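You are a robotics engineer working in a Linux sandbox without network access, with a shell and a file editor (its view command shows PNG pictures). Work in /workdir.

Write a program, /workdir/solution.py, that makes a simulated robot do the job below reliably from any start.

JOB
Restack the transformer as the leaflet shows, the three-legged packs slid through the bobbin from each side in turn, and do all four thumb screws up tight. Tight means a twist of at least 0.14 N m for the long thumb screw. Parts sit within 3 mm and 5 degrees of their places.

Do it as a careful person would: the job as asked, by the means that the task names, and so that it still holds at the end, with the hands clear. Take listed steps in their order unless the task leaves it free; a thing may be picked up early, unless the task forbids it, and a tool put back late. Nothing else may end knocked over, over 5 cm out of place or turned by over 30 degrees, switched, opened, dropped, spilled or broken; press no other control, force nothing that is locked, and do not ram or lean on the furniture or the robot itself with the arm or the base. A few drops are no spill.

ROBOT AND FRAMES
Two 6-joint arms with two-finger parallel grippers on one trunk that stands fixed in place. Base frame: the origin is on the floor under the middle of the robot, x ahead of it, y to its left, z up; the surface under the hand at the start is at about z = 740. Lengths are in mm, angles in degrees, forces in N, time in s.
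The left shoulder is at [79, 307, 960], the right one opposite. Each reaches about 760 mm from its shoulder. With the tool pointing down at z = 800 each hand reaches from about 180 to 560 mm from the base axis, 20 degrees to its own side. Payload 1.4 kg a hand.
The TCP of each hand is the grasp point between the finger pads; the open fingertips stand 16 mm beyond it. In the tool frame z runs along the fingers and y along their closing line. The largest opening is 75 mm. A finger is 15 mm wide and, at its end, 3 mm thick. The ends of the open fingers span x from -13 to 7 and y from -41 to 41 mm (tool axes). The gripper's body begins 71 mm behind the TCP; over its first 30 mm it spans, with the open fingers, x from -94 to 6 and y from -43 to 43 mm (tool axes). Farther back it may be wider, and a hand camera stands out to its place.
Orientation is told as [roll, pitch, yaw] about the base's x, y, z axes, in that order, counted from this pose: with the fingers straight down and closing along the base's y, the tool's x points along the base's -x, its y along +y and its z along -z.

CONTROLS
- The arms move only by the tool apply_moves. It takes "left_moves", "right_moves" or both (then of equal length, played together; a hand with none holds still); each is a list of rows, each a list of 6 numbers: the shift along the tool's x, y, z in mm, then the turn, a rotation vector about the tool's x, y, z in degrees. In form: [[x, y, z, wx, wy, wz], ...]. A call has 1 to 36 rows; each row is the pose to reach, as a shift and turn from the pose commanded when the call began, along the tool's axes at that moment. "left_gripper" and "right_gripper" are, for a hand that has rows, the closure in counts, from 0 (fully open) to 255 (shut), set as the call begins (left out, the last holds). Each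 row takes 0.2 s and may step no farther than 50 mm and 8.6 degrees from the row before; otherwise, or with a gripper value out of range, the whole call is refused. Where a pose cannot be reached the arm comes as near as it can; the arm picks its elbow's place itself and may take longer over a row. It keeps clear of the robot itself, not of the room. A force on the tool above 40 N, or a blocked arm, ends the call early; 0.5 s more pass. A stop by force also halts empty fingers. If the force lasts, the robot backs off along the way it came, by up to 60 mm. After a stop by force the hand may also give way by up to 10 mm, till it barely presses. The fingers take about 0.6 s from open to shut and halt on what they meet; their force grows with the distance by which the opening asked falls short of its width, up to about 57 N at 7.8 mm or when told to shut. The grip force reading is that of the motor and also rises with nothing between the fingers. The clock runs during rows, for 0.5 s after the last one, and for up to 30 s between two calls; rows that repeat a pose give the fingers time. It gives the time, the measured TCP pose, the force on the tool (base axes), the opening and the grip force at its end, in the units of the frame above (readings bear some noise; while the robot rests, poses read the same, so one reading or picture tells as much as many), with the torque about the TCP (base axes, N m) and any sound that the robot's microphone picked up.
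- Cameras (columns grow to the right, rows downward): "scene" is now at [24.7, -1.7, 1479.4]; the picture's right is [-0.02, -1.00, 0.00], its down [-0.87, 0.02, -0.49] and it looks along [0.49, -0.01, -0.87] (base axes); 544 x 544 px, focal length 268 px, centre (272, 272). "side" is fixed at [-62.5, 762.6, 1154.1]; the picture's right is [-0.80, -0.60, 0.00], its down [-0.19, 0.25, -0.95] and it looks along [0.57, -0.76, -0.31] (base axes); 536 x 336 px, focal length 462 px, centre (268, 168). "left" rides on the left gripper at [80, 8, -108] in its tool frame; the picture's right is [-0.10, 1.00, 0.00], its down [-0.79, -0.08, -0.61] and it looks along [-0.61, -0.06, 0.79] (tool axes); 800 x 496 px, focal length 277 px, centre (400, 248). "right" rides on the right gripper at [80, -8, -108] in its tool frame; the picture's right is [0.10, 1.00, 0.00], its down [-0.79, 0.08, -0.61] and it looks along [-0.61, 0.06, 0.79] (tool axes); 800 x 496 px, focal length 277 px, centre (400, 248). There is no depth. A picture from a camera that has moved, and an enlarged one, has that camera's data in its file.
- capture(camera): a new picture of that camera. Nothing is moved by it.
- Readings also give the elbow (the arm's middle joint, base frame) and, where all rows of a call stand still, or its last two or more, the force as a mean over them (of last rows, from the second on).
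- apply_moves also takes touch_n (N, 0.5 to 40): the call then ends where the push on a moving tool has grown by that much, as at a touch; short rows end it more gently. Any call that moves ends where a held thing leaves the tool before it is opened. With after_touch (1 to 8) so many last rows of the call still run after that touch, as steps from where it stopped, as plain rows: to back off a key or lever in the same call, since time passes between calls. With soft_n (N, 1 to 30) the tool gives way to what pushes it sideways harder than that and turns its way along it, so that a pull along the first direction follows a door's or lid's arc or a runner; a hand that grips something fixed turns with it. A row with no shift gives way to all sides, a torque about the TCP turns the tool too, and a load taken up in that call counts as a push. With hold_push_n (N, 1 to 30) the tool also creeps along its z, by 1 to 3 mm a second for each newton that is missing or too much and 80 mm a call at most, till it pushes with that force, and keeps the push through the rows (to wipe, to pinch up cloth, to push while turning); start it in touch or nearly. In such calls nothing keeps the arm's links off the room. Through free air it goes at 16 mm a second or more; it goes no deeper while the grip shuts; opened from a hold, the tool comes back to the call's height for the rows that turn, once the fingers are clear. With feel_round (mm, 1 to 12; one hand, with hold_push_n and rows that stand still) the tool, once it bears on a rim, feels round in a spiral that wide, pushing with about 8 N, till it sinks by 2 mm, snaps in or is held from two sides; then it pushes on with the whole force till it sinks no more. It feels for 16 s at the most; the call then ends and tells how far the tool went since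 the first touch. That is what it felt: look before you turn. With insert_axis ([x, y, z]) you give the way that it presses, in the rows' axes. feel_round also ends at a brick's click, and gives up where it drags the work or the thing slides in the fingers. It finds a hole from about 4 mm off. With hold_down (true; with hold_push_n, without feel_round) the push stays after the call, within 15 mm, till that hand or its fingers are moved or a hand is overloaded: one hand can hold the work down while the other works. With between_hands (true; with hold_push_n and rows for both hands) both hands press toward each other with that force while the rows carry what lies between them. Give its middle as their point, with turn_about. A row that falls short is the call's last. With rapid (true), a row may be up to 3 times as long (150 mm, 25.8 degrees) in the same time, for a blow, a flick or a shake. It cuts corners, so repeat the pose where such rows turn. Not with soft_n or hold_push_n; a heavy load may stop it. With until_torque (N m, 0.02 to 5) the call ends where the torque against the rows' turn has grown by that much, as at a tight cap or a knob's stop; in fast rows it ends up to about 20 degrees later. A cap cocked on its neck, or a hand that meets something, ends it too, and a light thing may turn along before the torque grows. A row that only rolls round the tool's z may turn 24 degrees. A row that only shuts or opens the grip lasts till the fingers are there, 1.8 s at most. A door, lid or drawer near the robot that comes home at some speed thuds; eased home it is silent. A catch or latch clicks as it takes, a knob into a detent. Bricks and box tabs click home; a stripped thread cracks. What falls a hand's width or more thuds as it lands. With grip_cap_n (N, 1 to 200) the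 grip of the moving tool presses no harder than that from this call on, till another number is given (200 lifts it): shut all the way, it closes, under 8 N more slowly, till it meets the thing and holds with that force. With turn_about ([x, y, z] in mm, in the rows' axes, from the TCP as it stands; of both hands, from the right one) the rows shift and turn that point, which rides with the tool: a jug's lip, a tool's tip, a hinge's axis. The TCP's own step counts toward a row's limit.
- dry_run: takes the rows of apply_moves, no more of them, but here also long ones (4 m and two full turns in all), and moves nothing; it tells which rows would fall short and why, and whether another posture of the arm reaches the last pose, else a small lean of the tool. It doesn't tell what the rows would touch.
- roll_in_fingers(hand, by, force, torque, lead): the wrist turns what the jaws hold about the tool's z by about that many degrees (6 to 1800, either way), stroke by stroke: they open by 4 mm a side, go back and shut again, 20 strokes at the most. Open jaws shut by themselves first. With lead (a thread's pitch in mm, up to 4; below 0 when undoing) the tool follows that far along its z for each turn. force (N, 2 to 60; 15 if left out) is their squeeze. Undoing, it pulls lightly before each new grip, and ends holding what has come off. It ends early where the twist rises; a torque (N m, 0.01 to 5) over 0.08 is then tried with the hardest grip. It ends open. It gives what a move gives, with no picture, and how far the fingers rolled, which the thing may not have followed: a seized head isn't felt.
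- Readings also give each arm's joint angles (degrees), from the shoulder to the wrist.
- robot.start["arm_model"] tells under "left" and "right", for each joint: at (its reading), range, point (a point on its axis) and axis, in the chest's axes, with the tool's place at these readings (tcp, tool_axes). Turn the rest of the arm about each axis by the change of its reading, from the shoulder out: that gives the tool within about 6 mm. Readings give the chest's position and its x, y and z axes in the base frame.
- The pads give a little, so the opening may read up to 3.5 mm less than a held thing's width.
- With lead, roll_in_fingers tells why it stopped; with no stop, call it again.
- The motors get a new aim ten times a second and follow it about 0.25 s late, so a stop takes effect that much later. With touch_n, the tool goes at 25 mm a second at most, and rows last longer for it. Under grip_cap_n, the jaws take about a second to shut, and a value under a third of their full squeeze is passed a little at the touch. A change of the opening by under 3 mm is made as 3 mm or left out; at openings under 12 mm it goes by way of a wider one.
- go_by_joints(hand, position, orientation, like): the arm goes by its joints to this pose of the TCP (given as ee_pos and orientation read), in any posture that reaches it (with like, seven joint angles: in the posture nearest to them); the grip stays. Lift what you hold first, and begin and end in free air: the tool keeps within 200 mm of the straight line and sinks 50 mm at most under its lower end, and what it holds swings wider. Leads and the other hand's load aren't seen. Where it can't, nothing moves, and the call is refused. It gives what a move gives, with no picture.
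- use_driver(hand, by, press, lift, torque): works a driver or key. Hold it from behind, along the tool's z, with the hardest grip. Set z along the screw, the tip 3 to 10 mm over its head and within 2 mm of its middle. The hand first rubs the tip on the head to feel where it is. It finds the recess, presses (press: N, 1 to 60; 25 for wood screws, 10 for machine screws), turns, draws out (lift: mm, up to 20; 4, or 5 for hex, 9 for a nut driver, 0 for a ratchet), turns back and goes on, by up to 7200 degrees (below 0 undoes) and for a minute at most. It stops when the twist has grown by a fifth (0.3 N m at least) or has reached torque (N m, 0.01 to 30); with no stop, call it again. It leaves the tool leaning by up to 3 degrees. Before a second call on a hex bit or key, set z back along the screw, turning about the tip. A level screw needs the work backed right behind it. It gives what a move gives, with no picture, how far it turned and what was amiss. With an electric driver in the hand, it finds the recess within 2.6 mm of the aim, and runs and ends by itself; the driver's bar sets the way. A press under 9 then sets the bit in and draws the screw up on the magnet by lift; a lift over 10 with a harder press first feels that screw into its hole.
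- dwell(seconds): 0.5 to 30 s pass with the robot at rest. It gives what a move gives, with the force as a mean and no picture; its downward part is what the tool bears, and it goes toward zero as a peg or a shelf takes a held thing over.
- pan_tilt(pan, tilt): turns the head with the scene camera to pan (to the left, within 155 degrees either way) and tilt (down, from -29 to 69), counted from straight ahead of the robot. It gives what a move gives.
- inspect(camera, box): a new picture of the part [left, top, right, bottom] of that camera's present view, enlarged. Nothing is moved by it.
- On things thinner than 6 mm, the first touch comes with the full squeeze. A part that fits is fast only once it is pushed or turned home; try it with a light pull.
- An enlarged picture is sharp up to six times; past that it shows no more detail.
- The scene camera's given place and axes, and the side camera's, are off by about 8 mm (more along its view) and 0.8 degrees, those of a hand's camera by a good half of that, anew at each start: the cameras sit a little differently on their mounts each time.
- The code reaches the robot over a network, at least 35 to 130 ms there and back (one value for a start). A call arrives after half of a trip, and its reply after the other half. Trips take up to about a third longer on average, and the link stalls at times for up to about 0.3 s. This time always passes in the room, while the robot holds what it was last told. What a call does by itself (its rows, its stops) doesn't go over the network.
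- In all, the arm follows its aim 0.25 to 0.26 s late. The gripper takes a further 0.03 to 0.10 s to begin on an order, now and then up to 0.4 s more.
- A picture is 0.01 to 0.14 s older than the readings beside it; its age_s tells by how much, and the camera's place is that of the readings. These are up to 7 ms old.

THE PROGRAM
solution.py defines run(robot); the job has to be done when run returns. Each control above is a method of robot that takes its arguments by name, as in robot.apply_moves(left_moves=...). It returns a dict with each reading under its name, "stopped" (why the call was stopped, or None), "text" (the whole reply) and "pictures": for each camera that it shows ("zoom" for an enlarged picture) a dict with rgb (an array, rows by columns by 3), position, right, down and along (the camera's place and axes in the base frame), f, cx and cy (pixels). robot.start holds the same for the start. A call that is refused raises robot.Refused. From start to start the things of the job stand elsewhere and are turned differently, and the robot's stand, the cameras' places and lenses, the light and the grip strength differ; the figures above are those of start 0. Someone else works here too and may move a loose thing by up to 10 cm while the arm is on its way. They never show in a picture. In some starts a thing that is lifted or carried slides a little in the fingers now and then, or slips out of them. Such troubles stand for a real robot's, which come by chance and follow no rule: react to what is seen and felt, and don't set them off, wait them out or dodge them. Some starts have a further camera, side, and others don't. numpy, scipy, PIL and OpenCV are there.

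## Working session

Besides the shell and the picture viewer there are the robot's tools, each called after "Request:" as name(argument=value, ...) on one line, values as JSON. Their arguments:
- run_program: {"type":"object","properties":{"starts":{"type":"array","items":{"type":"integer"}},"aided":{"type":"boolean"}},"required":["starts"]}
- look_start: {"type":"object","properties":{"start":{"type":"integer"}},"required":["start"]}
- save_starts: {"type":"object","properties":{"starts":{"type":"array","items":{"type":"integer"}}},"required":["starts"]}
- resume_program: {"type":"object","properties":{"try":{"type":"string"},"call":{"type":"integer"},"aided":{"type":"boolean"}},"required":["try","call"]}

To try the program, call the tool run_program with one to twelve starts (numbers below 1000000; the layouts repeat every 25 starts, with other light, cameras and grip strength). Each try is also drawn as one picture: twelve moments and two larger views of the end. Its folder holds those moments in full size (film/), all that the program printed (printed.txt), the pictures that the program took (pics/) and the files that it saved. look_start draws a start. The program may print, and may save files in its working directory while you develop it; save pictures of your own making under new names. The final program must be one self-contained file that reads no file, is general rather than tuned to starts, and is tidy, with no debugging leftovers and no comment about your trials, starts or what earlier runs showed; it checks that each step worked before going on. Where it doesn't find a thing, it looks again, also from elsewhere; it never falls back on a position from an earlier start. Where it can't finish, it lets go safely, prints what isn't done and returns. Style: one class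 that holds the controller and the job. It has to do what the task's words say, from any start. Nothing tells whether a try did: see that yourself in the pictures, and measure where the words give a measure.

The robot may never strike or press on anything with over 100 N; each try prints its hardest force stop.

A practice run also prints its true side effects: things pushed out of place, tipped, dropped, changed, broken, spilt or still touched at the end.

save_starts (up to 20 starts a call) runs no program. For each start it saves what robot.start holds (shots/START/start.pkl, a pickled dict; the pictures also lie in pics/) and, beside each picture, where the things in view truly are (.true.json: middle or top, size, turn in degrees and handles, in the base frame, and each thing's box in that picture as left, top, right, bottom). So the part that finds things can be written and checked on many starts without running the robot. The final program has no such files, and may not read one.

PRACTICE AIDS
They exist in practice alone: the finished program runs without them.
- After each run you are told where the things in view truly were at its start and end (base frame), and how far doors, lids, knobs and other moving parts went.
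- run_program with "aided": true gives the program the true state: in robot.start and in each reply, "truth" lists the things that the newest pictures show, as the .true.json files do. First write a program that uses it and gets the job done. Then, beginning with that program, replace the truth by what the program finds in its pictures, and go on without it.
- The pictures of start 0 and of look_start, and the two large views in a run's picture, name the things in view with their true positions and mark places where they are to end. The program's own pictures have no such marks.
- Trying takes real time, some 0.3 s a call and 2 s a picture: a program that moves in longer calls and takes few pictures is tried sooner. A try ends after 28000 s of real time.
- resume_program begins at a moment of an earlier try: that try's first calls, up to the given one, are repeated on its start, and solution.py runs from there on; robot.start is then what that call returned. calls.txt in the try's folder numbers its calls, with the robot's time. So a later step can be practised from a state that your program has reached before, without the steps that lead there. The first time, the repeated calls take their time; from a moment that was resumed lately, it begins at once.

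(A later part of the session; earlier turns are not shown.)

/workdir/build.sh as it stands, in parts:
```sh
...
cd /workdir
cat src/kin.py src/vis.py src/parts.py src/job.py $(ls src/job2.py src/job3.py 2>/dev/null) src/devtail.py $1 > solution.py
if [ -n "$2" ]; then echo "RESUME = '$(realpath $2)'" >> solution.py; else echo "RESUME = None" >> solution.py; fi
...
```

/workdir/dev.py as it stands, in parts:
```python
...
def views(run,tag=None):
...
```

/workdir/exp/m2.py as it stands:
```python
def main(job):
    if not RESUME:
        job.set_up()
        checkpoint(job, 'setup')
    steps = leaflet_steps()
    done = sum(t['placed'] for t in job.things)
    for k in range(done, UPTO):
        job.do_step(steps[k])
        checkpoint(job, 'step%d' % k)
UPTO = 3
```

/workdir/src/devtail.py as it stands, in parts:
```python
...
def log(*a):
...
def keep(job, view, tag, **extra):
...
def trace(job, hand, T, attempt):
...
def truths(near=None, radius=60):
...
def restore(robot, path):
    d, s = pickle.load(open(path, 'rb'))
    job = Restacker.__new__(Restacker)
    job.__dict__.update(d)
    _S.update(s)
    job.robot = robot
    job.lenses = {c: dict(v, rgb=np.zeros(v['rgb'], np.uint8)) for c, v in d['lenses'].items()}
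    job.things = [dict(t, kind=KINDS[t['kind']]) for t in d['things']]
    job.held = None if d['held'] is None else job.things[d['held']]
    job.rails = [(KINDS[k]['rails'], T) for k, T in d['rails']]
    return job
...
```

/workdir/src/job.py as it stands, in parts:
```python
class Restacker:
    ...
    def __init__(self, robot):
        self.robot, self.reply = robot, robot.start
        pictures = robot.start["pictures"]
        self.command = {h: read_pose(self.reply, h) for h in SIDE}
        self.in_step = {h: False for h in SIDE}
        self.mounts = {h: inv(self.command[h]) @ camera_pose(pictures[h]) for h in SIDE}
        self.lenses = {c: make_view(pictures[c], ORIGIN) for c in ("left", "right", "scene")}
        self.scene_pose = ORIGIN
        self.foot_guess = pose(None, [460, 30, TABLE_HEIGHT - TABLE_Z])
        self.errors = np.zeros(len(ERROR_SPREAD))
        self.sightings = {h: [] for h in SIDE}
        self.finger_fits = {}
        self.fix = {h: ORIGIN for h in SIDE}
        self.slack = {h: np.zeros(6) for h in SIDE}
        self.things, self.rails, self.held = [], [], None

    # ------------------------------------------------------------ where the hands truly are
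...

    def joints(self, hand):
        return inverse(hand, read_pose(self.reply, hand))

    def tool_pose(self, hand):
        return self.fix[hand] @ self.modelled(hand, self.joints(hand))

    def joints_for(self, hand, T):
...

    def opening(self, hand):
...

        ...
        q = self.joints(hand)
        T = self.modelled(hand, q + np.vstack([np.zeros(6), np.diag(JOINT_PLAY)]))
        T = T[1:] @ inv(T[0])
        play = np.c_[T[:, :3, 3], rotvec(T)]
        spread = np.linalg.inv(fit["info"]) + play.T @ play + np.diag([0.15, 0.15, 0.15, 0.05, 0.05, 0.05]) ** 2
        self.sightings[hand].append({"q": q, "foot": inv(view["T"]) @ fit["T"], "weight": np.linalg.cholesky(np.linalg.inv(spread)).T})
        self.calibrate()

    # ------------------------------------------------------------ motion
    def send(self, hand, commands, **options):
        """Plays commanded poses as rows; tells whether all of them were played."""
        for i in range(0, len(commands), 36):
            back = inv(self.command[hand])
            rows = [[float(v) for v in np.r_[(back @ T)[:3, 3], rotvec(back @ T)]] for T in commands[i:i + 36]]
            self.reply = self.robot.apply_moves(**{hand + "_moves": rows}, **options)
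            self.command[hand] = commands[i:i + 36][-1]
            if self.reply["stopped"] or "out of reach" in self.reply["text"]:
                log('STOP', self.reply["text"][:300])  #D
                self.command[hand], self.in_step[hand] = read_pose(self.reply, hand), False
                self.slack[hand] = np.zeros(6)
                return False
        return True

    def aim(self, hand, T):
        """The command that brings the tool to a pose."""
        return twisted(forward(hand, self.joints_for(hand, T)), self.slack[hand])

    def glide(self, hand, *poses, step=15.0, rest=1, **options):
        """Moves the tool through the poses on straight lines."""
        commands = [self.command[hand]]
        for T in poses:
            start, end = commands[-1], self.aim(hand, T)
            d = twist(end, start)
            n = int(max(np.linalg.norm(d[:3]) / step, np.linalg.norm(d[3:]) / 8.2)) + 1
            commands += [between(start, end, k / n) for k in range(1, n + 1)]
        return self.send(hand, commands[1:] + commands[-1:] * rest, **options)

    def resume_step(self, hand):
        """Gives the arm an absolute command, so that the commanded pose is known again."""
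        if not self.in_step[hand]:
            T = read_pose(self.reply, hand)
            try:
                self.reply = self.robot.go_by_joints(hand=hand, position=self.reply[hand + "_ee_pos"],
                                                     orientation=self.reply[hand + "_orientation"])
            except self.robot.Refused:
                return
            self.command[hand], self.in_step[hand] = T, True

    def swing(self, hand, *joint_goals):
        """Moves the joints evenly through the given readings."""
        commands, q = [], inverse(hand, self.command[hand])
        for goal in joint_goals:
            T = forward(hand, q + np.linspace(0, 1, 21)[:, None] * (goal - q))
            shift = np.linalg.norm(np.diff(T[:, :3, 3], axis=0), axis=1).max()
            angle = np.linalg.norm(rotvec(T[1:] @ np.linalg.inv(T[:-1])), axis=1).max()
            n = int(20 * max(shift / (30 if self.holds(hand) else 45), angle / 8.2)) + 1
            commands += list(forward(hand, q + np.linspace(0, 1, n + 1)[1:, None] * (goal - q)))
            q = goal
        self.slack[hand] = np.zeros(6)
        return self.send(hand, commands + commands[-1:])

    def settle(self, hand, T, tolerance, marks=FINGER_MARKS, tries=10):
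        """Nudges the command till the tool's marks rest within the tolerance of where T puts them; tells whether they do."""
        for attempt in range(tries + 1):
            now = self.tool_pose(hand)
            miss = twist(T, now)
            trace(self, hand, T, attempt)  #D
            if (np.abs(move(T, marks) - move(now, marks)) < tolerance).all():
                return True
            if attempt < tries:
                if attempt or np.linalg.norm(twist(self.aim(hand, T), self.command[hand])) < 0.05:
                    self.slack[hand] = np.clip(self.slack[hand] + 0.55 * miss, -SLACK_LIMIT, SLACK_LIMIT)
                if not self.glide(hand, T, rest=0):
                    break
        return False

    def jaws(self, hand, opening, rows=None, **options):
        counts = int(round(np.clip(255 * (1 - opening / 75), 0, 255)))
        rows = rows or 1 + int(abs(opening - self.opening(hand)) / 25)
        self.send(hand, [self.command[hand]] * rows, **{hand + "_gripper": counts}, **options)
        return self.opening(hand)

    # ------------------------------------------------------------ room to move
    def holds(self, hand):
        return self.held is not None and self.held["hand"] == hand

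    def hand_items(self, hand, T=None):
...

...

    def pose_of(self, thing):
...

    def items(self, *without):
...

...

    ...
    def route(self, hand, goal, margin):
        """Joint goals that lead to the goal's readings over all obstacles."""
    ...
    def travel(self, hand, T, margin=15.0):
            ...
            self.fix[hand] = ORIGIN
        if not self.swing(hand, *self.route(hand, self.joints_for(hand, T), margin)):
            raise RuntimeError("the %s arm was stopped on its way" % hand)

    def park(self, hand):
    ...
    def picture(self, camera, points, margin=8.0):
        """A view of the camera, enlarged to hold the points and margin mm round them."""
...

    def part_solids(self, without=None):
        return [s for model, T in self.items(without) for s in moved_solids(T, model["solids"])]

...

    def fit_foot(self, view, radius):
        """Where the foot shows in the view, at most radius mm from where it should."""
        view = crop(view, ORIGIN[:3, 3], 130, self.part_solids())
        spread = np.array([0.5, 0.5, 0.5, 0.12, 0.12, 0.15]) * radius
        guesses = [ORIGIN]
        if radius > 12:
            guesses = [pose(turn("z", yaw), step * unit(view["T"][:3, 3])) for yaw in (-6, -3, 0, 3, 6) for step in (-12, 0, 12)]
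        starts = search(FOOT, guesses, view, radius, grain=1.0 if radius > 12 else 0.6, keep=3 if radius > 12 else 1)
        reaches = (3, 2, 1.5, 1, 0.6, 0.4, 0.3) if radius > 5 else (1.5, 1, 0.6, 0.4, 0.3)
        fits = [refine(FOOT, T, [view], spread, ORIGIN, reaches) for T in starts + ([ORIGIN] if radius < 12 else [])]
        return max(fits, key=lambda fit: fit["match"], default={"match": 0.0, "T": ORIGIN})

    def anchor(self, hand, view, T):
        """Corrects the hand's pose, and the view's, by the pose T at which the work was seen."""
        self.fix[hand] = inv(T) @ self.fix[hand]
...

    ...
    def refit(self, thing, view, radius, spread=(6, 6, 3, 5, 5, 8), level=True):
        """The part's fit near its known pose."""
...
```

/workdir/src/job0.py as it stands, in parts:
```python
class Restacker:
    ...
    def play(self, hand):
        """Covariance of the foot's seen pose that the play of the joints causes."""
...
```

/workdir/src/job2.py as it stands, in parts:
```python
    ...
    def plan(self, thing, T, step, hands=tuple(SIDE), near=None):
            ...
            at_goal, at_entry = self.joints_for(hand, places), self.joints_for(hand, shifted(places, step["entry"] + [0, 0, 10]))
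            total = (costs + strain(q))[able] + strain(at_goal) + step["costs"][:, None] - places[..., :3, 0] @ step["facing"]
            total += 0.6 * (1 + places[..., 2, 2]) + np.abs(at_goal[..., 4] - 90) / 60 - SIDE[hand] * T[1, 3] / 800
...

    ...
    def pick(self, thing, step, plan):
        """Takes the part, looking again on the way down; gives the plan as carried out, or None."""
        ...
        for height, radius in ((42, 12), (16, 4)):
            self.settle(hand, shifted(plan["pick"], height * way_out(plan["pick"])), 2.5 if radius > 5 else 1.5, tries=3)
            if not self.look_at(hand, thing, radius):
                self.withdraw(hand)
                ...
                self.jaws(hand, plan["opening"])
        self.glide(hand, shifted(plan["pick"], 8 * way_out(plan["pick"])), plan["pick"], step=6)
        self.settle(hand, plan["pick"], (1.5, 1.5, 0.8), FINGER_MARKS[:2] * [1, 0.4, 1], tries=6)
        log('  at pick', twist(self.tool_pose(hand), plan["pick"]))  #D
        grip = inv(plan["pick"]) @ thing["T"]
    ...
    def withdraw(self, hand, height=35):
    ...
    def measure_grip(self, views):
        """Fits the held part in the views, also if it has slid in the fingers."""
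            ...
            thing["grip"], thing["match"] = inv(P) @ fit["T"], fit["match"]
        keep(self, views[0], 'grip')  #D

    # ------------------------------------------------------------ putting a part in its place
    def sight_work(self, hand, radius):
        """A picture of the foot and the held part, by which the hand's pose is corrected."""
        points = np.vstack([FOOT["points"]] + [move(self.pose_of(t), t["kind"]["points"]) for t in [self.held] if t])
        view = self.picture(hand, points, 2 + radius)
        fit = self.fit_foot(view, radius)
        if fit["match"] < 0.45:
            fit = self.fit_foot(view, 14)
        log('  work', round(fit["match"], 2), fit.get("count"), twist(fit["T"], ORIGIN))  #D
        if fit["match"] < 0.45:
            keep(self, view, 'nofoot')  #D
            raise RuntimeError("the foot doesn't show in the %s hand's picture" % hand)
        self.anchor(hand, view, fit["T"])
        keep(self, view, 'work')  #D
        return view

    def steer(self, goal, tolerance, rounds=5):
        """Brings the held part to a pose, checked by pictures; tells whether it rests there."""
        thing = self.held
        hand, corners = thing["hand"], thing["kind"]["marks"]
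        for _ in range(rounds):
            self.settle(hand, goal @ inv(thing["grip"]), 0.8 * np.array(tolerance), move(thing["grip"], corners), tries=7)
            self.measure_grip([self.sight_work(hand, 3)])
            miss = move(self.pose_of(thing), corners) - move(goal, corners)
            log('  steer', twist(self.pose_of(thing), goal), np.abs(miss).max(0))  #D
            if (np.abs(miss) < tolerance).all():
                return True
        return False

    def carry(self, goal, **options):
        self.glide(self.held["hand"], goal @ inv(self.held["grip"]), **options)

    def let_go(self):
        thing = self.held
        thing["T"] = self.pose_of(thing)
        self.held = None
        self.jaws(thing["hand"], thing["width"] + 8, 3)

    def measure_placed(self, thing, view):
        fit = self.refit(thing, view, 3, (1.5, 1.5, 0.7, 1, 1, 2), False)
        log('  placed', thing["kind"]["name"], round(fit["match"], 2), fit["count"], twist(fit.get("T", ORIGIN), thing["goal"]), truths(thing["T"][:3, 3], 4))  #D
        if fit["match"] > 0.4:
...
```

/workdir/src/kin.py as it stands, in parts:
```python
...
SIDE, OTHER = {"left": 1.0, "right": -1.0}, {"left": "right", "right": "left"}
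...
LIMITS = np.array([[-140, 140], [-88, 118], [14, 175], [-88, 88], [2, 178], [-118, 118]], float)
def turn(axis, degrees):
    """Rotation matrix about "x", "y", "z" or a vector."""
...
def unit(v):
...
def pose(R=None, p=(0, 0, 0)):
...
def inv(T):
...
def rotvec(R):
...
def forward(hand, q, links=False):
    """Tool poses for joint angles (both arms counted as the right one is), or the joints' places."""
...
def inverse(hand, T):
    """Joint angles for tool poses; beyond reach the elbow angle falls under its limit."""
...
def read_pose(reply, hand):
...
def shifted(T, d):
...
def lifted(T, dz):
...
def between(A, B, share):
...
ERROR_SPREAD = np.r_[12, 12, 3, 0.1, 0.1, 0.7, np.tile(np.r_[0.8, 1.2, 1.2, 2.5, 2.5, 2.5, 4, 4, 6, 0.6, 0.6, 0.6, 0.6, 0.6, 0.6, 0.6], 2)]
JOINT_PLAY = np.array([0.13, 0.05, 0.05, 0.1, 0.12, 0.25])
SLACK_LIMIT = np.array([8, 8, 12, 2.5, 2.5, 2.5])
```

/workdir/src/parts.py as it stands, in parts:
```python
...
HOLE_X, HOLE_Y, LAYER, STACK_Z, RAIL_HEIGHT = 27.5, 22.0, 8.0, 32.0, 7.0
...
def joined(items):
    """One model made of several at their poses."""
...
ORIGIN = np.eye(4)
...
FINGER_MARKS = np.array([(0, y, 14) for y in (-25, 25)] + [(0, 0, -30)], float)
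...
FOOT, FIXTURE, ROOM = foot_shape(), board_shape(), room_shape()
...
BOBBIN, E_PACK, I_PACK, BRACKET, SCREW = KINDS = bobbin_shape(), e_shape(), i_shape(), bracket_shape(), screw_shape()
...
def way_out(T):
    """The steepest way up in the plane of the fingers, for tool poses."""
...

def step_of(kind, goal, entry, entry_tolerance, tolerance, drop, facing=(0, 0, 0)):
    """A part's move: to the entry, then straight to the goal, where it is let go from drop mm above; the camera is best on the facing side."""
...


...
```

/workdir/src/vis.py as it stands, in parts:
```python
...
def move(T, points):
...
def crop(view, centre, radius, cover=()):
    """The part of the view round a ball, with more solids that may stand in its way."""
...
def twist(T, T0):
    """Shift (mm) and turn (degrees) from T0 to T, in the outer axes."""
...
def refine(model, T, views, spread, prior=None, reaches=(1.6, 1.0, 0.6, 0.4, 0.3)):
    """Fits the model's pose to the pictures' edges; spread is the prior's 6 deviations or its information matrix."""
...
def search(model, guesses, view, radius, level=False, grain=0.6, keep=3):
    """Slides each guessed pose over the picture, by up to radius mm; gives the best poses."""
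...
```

View /workdir/tmp/a.png

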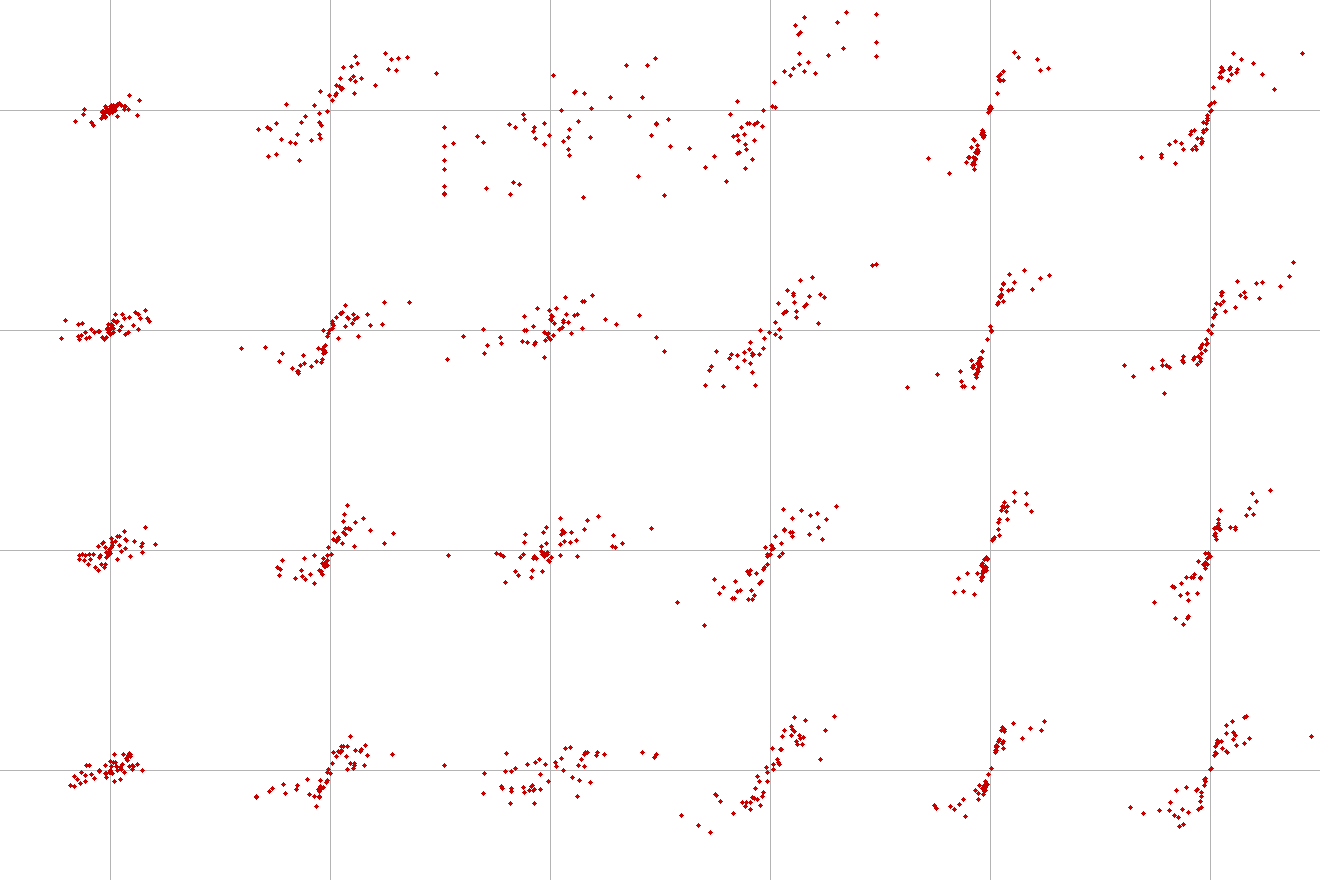

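```bash
cd /workdir
python3 - <<'E'
s=open('src/kin.py').read()
s=s.replace('''JOINT_PLAY = np.array([0.13, 0.05, 0.05, 0.1, 0.12, 0.25])
SLACK_LIMIT = np.array([8, 8, 12, 2.5, 2.5, 2.5])''','''JOINT_PLAY = np.array([0.1, 0.05, 0.05, 0.1, 0.12, 0.25])
BACKLASH, LAG = 0.17, np.array([0.25, 0.27, 0.15, 0.44, 0.55, 0.53])
SLACK_LIMIT = np.array([0.5, 0.8, 1.4, 1.4, 1.2, 1.2])''')
open('src/kin.py','w').write(s)

s=open('src/job.py').read()
s=s.replace('''        self.slack = {h: np.zeros(6) for h in SIDE}
        self.things''','''        self.slack = {h: np.zeros(6) for h in SIDE}
        self.play = {h: 0.0 for h in SIDE}
        self.things''')
s=s.replace('''    def joints(self, hand):
        return inverse(hand, read_pose(self.reply, hand))
''','''    def joints(self, hand):
        """The joint readings, the first with its gear's play taken up."""
        return inverse(hand, read_pose(self.reply, hand)) + [self.play[hand], 0, 0, 0, 0, 0]
''')
a=s.index('    # ------------------------------------------------------------ motion'); b=s.index('    # ------------------------------------------------------------ room to move')
s=s[:a]+'''    # ------------------------------------------------------------ motion
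    def send(self, hand, angles, **options):
        """Plays rows of joint commands; tells whether all of them were played."""
        commands, link = [self.command[hand]], self.joints(hand)[0]
        for q in np.clip(angles, LIMITS[:, 0] + 2, LIMITS[:, 1]):
            start, end = commands[-1], forward(hand, q)
            d = twist(end, start)
            n = int(max(np.linalg.norm(d[:3]) / 49, np.linalg.norm(d[3:]) / 8.55)) + 1
            commands += [between(start, end, k / n) for k in range(1, n + 1)]
            link = np.clip(link, q[0] - LAG[0], q[0] + LAG[0])
        for i in range(1, len(commands), 36):
            back = inv(self.command[hand])
            rows = [[float(v) for v in twist(back @ T, ORIGIN)] for T in commands[i:i + 36]]
            self.reply = self.robot.apply_moves(**{hand + "_moves": rows}, **options)
            self.command[hand] = commands[i:i + 36][-1]
            if self.reply["stopped"] or "out of reach" in self.reply["text"]:
                log('STOP', self.reply["stopped"], self.reply["text"][-200:])  #D
                self.command[hand], self.in_step[hand], self.play[hand] = read_pose(self.reply, hand), False, 0.0
                return False
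        self.play[hand] = float(np.clip(link - inverse(hand, read_pose(self.reply, hand))[0], -BACKLASH, BACKLASH))
        return True

    def follow(self, hand, path, **options):
        """Leads the joints through the readings, each commanded ahead by as much as friction holds it back."""
        if (path[-1] < LIMITS[:, 0] + 2).any() or (path[-1] > LIMITS[:, 1]).any():
            raise RuntimeError("a pose is out of the %s arm's reach" % hand)
        angles, q = [], self.joints(hand)
        lead = np.clip(inverse(hand, self.command[hand]) - self.slack[hand] - q, -LAG, LAG)
        for goal in path:
            lead, q = np.clip(lead + 10 * (goal - q), -LAG, LAG), goal
            angles.append(q + lead + self.slack[hand])
        return self.send(hand, angles, **options)

    def glide(self, hand, *poses, step=12.0, **options):
        """Moves the tool through the poses on straight lines."""
        path = [self.tool_pose(hand)]
        for end in poses:
            start = path[-1]
            d = twist(end, start)
            n = int(max(np.linalg.norm(d[:3]) / step, np.linalg.norm(d[3:]) / 8)) + 1
            path += [between(start, end, k / n) for k in range(1, n + 1)]
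        if not self.follow(hand, self.joints_for(hand, np.array(path[1:])), **options):
            raise RuntimeError("the %s arm was stopped: %s" % (hand, self.reply["stopped"]))

    def resume_step(self, hand):
        """Gives the arm an absolute command, so that the commanded pose is known again."""
        if not self.in_step[hand]:
            T = read_pose(self.reply, hand)
            try:
                self.reply = self.robot.go_by_joints(hand=hand, position=self.reply[hand + "_ee_pos"],
                                                     orientation=self.reply[hand + "_orientation"])
            except self.robot.Refused:
                log('REFUSED resume')  #D
                return
            self.command[hand], self.in_step[hand] = T, True

    def swing(self, hand, *joint_goals):
        """Moves the joints evenly through the given readings."""
        path = [self.joints(hand)]
        for goal in joint_goals:
            T = forward(hand, np.linspace(path[-1], goal, 21))
            shift = np.linalg.norm(np.diff(T[:, :3, 3], axis=0), axis=1).max()
            angle = np.linalg.norm(rotvec(T[1:] @ np.linalg.inv(T[:-1])), axis=1).max()
            n = int(20 * max(shift / (30 if self.holds(hand) else 45), angle / 8.2)) + 1
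            path += list(np.linspace(path[-1], goal, n + 1)[1:])
        self.slack[hand] = np.zeros(6)
        if not self.follow(hand, path[1:] + path[-1:]):
            raise RuntimeError("the %s arm was stopped: %s" % (hand, self.reply["stopped"]))

    def miss(self, hand, T, marks):
        """How far, along each axis, the tool's marks are at the most from where T puts them."""
        return np.abs(move(T, marks) - move(self.tool_pose(hand), marks)).max(0)

    def learn(self, hand, T):
        """Corrects the later commands by the miss of a move to T; a small miss is mostly chance."""
        size = np.linalg.norm(twist(T, self.tool_pose(hand))) ** 2
        change = 0.8 * size / (size + 0.6) * (self.joints_for(hand, T) - self.joints(hand))
        self.slack[hand] = np.clip(self.slack[hand] + change, -SLACK_LIMIT, SLACK_LIMIT)

    def approach(self, hand, T, run_up, tolerance, marks=FINGER_MARKS, tries=4):
        """Comes to a pose from one side, anew till the tool's marks rest within the tolerance; tells whether they do."""
        start = shifted(T, run_up)
        for attempt in range(tries):
            self.glide(hand, start, start, between(start, T, 0.4), between(start, T, 0.75), T)
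            trace(self, hand, T, attempt)  #D
            self.learn(hand, T)
            if (self.miss(hand, T, marks) < tolerance).all():
                return True
        return False

    def jaws(self, hand, opening, rows=None, **options):
        """Opens or shuts the fingers, the joints commanded to where they rest."""
        counts = int(round(np.clip(255 * (1 - opening / 75), 0, 255)))
        rows = rows or 1 + int(abs(opening - self.opening(hand)) / 25)
        self.send(hand, [self.joints(hand) + self.slack[hand]] * rows, **{hand + "_gripper": counts}, **options)
        return self.opening(hand)

'''+s[b:]
s=s.replace('''        if not self.swing(hand, *self.route(hand, self.joints_for(hand, T), margin)):
            raise RuntimeError("the %s arm was stopped on its way" % hand)
''','''        self.swing(hand, *self.route(hand, self.joints_for(hand, T), margin))
        trace(self, hand, T, -1)  #D
''')
a=s.index('    def fit_foot'); b=s.index('    def anchor')
s=s[:a]+'''    def fit_foot(self, view, radius):
        """Where the foot, with what is stacked on it, shows in the view, at most radius mm from where it should."""
        work = joined([(FOOT, ORIGIN)] + [(t["kind"], t["T"]) for t in self.things if t["placed"]])
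        view = crop(view, ORIGIN[:3, 3], 130, self.part_solids(*[t for t in self.things if t["placed"]]))
        spread = np.array([0.5, 0.5, 0.5, 0.12, 0.12, 0.15]) * radius
        guesses = [ORIGIN]
        if radius > 12:
            guesses = [pose(turn("z", yaw), step * unit(view["T"][:3, 3])) for yaw in (-6, -3, 0, 3, 6) for step in (-12, 0, 12)]
        starts = search(work, guesses, view, radius, grain=1.0 if radius > 12 else 0.6, keep=3 if radius > 12 else 1)
        reaches = (3, 2, 1.5, 1, 0.6, 0.4, 0.3) if radius > 5 else (1.5, 1, 0.6, 0.4, 0.3)
        fits = [refine(work, T, [view], spread, ORIGIN, reaches) for T in starts + ([ORIGIN] if radius < 12 else [])]
        return max(fits, key=lambda fit: fit["match"], default={"match": 0.0, "T": ORIGIN})

'''+s[b:]
s=s.replace('''    def part_solids(self, without=None):
        return [s for model, T in self.items(without) for''','''    def part_solids(self, *without):
        return [s for model, T in self.items(*without) for''')
open('src/job.py','w').write(s)

s=open('src/parts.py').read()
a=s.index('def step_of')
s=s[:a]+'''def step_of(kind, goal, entry, outward=(0, 0, 0)):
    """A part's move: to the entry beside its place, then straight to the goal; the camera is best on the outward side."""
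    poses = np.array([goal @ twin for twin in kind["twins"]])
    return {"kind": kind, "poses": poses, "costs": np.zeros(len(poses)), "entry": np.array(entry, float), "outward": np.array(outward, float)}


def leaflet_steps():
    """The bobbin; four layers, each a straight pack and a three-legged one from the other side; the two brackets."""
    steps = [step_of(BOBBIN, pose(None, (0, 0, 17)), (0, 0, 12.5))]
    for layer, side in enumerate((1, -1, 1, -1)):
        z, turned = LAYER * (layer + 0.5), turn("z", 90 + 90 * side)
        steps += [step_of(I_PACK, pose(None, (0, HOLE_Y * side, z)), (0, 5 * side, 5), (0, side, 0)),
                  step_of(E_PACK, pose(turned, (0, -5.5 * side, z)), (0, -35.3 * side, 1.2), (0, -side, 0))]
    for side in (1, -1):
        steps.append(step_of(BRACKET, pose(turn("z", 90 - 90 * side), (0, (HOLE_Y - 0.3) * side, STACK_Z)), (0, 4 * side, 5), (0, side, 0)))
    return steps
'''
open('src/parts.py','w').write(s)

s=open('src/job2.py').read()
s=s.replace('''places[..., :3, 0] @ step["facing"]''','''0.7 * places[..., :3, 0] @ step["outward"]''')
s=s.replace('''            self.settle(hand, shifted(plan["pick"], height * way_out(plan["pick"])), 2.5 if radius > 5 else 1.5, tries=3)
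''','''            if radius < 5:
                self.approach(hand, shifted(plan["pick"], height * way_out(plan["pick"])), 8 * way_out(plan["pick"]), 2.5, tries=2)
''')
s=s.replace('''        self.glide(hand, shifted(plan["pick"], 8 * way_out(plan["pick"])), plan["pick"], step=6)
        self.settle(hand, plan["pick"], (1.5, 1.5, 0.8), FINGER_MARKS[:2] * [1, 0.4, 1], tries=6)
''','''        self.approach(hand, plan["pick"], 7 * way_out(plan["pick"]), (1.3, 1.3, 0.8), FINGER_MARKS[:2] * [1, 0.4, 1])
''')
a=s.index('    def sight_work')
s=s[:a]+'''    def sight_work(self, hand, radius):
        """A picture of the work, by which the hand's pose and its grip are corrected."""
        points = np.vstack([FOOT["points"]] + [move(self.pose_of(t), t["kind"]["points"]) for t in self.things if t["placed"] or t is self.held])
        view = self.picture(hand, points, 2 + radius)
        fit = self.fit_foot(view, radius)
        if fit["match"] < 0.4:
            fit = self.fit_foot(view, 14)
        log('  work', round(fit["match"], 2), fit.get("count"), twist(fit["T"], ORIGIN))  #D
        if fit["match"] < 0.4:
            keep(self, view, 'nofoot')  #D
            raise RuntimeError("the foot doesn't show in the %s hand's picture" % hand)
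        self.anchor(hand, view, fit["T"])
        if self.holds(hand):
            self.measure_grip([view])
        keep(self, view, 'work')  #D
        return view

    def measure_placed(self, thing, view, radius=2):
        fit = self.refit(thing, view, radius, np.array([0.5, 0.5, 0.1, 0.2, 0.2, 0.7]) * radius, False)
        log('  placed', thing["kind"]["name"], round(fit["match"], 2), fit["count"], twist(fit.get("T", ORIGIN), thing["goal"]))  #D
        if fit["match"] > 0.4:
            thing["T"] = fit["T"]

    def is_at(self, goal, tolerance):
        """Whether the held part rests within the tolerance of a pose."""
        thing = self.held
        miss = self.miss(thing["hand"], goal @ inv(thing["grip"]), move(thing["grip"], thing["kind"]["marks"]))
        log('  at', twist(self.pose_of(thing), goal), miss, truths(self.pose_of(thing)[:3, 3], 4))  #D
        return bool((miss < tolerance).all())

    def bring(self, goal, run_up, tolerance, tries=4):
        """Brings the held part to a pose by the readings."""
        thing = self.held
        return self.approach(thing["hand"], goal @ inv(thing["grip"]), run_up, tolerance, move(thing["grip"], thing["kind"]["marks"]), tries)

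    def steer(self, goal, run_up, tolerance, rounds=4):
        """Brings the held part to a pose, checked by pictures; tells whether it rests there."""
        for _ in range(rounds):
            self.bring(goal, run_up, tolerance)
            self.sight_work(self.held["hand"], 3)
            if self.is_at(goal, tolerance):
                return True
        return False

    def carry(self, *goals, **options):
        self.glide(self.held["hand"], *[goal @ inv(self.held["grip"]) for goal in goals], **options)

    def seat_bobbin(self, goal, entry):
        """Lowers the bobbin into the frame; from the frame's rim it is lifted and aimed anew."""
        for _ in range(6):
            self.steer(shifted(goal, entry), (0, 0, 4), (0.55, 0.55, 1.2), 3)
            self.carry(lifted(goal, 6), step=2.5)
            if self.pose_of(self.held)[2, 3] < goal[2, 3] + 8:
                self.carry(lifted(goal, 0.8), step=2.5)
                self.sight_work(self.held["hand"], 3)
                if self.is_at(goal, 2.5):
                    return
        raise RuntimeError("the bobbin doesn't go into the frame")

    def enter_bobbin(self, goal, outward):
        """Feeds the first millimetres of a three-legged pack into the bobbin; tells whether they went in."""
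        hand, bobbin = self.held["hand"], next(t for t in self.things if t["kind"] is BOBBIN)
        for _ in range(4):
            in_line_with = pose(turn("z", rotvec(bobbin["T"] @ inv(bobbin["goal"]))[2] / 2), (*bobbin["T"][:2, 3], 0)) @ goal
            mouth = shifted(in_line_with, 35 * outward)
            self.bring(mouth, 5 * outward + [0, 0, 0.5], (0.45, 1.0, 0.7))
            self.measure_placed(bobbin, self.sight_work(hand, 3), 1)
            if self.is_at(mouth, (0.55, 1.3, 0.8)):
                break
        self.carry(shifted(in_line_with, 28.5 * outward), step=2)
        self.sight_work(hand, 3)
        return self.is_at(shifted(in_line_with, 28.5 * outward), (1.5, 1.6, 1.5))

    def slide_in(self, goal, outward):
        """Slides a three-legged pack through the bobbin, clear of the layer below, in short moves."""
        hand, level = self.held["hand"], lifted(goal, 1.2)
        if not any(self.enter_bobbin(level, outward) for _ in range(6)):
            raise RuntimeError("a three-legged pack doesn't enter the bobbin")
        for depth in (20, 12, 4):
            station = shifted(level, depth * outward)
            self.carry(station, step=2.5)
            if not self.is_at(station, (2.5, 3, 2.5)):
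                raise RuntimeError("a three-legged pack sticks in the bobbin")
            self.learn(hand, station @ inv(self.held["grip"]))
        self.sight_work(hand, 3)
        self.steer(lifted(goal, 0.9), 3.5 * outward, (0.55, 0.55, 0.9))

    def let_go(self):
        thing = self.held
        thing["T"] = self.pose_of(thing)
        self.held = None
        self.jaws(thing["hand"], thing["width"] + 8, 3)

    def place(self, step, plan):
        thing, hand, goal, outward = self.held, plan["hand"], plan["goal"], step["outward"]
        entry = shifted(goal, step["entry"])
        self.travel(hand, shifted(entry, 5 * outward + [0, 0, 18]) @ inv(thing["grip"]), 12)
        self.sight_work(hand, 8)
        self.steer(shifted(entry, 3 * outward + [0, 0, 3]), 4 * outward + [0, 0, 3], 1.5, 1)
        if thing["kind"] is BOBBIN:
            self.seat_bobbin(goal, step["entry"])
        elif thing["kind"] is E_PACK:
            self.slide_in(goal, outward)
        else:
            self.steer(lifted(goal, 1.0), 3 * outward + [0, 0, 2.5], (0.5, 0.45, 0.9))
        self.let_go()
        thing.update(placed=True, goal=goal, T=pose(turn("z", rotvec(thing["T"] @ inv(goal))[2]) @ goal[:3, :3], (*thing["T"][:2, 3], goal[2, 3])))
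        self.withdraw(hand, 25)
        view = self.sight_work(hand, 4)
        for other in [t for t in self.things if t["placed"]][:-3:-1]:
            self.measure_placed(other, view)
        log('  TRUTH', truths([0, 0, 16], 36))  #D

    def do_step(self, step):
        for _ in range(6):
            loose = [t for t in self.things if t["kind"] is step["kind"] and not t["placed"]]
            plans = [(self.plan(t, t["T"], step), t) for t in loose]
            plan, thing = min([p for p in plans if p[0]], key=lambda p: p[0]["cost"])
            log('STEP', step["kind"]["name"], plan["hand"], round(plan["cost"], 1), twist(thing["T"], ORIGIN), self.joints_for(plan["hand"], plan["pick"]).round(), self.joints_for(plan["hand"], plan["goal"] @ inv(thing["T"]) @ plan["pick"]).round())  #D
            plan = self.pick(thing, step, plan)
            if plan:
                self.things = [t for t in self.things if t is not thing] + [thing]
                self.place(step, plan)
                return
'''
s=s.replace("        keep(self, views[0], 'grip')  #D\n","")
open('src/job2.py','w').write(s)
s=open('src/devtail.py').read()
s=s.replace("    job.robot = robot\n","    job.robot = robot\n    job.__dict__.setdefault('play', {h: 0.0 for h in SIDE})\n")
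open('src/devtail.py','w').write(s)
E
sed -i 's/UPTO = 3/UPTO = 5/' exp/m2.py; ./build.sh exp/m2.py runs/009_start0/state_0045_setup.pkl; grep -n "settle\|self.aim" src/*.py | grep -v job0
```

```text
(no output)
```

Request:
resume_program(try="009_start0", call=45, aided=true)

```text
start 0: the program ran to its end; ended at 280 s after 152 calls; force stops 0; side effects: none; picture: runs/016_start0/film.png
truly, at the start (base frame, mm): wound bobbin middle [403.0, 68.0, 779.0], turned -15.0 degrees; straight core pack middle [415.0, 285.0, 763.0], turned -90.0 degrees; three-legged core pack middle [415.0, -135.0, 763.0], turned -90.0 degrees; straight core pack middle [415.0, -225.0, 763.0], turned -90.0 degrees; three-legged core pack middle [415.0, 195.0, 763.0], turned 90.0 degrees; straight core pack middle [520.0, 285.0, 763.0], turned -90.0 degrees; three-legged core pack middle [520.0, -135.0, 763.0], turned -90.0 degrees; straight core pack middle [520.0, -225.0, 763.0], turned -90.0 degrees; three-legged core pack middle [520.0, 195.0, 763.0], turned 90.0 degrees; clamp bracket middle [506.0, -349.0, 759.0], turned -158.0 degrees; clamp bracket middle [526.0, 440.0, 754.0], turned 172.0 degrees; long thumb screw middle [669.0, -81.0, 753.0], turned 0.0 degrees; long thumb screw middle [645.0, -159.0, 758.0], turned -40.0 degrees; long thumb screw middle [659.0, -13.0, 754.0], turned -26.0 degrees; long thumb screw middle [588.0, -223.0, 758.0], turned -163.0 degrees; transformer parts board middle [500.0, 30.0, 766.0], turned -90.0 degrees
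truly, at the end (base frame, mm): wound bobbin middle [509.0, 30.0, 791.0], turned 90.0 degrees; straight core pack middle [510.0, 52.0, 778.0], turned -90.0 degrees; three-legged core pack middle [510.0, 24.0, 778.0], turned -90.0 degrees; straight core pack middle [510.0, 7.0, 786.0], turned -90.0 degrees; three-legged core pack middle [509.0, 35.0, 786.0], turned 90.0 degrees; straight core pack middle [520.0, 285.0, 763.0], turned -90.0 degrees; three-legged core pack middle [520.0, -135.0, 763.0], turned -90.0 degrees; straight core pack middle [520.0, -225.0, 763.0], turned -90.0 degrees; three-legged core pack middle [520.0, 196.0, 763.0], turned 90.0 degrees; clamp bracket middle [506.0, -349.0, 759.0], turned -158.0 degrees; clamp bracket middle [526.0, 440.0, 754.0], turned 172.0 degrees; long thumb screw middle [669.0, -81.0, 753.0], turned 0.0 degrees; long thumb screw middle [645.0, -159.0, 758.0], turned -40.0 degrees; long thumb screw middle [659.0, -13.0, 754.0], turned -26.0 degrees; long thumb screw middle [588.0, -223.0, 758.0], turned -163.0 degrees; transformer foot middle [510.0, 30.0, 763.0], turned -90.0 degrees
```

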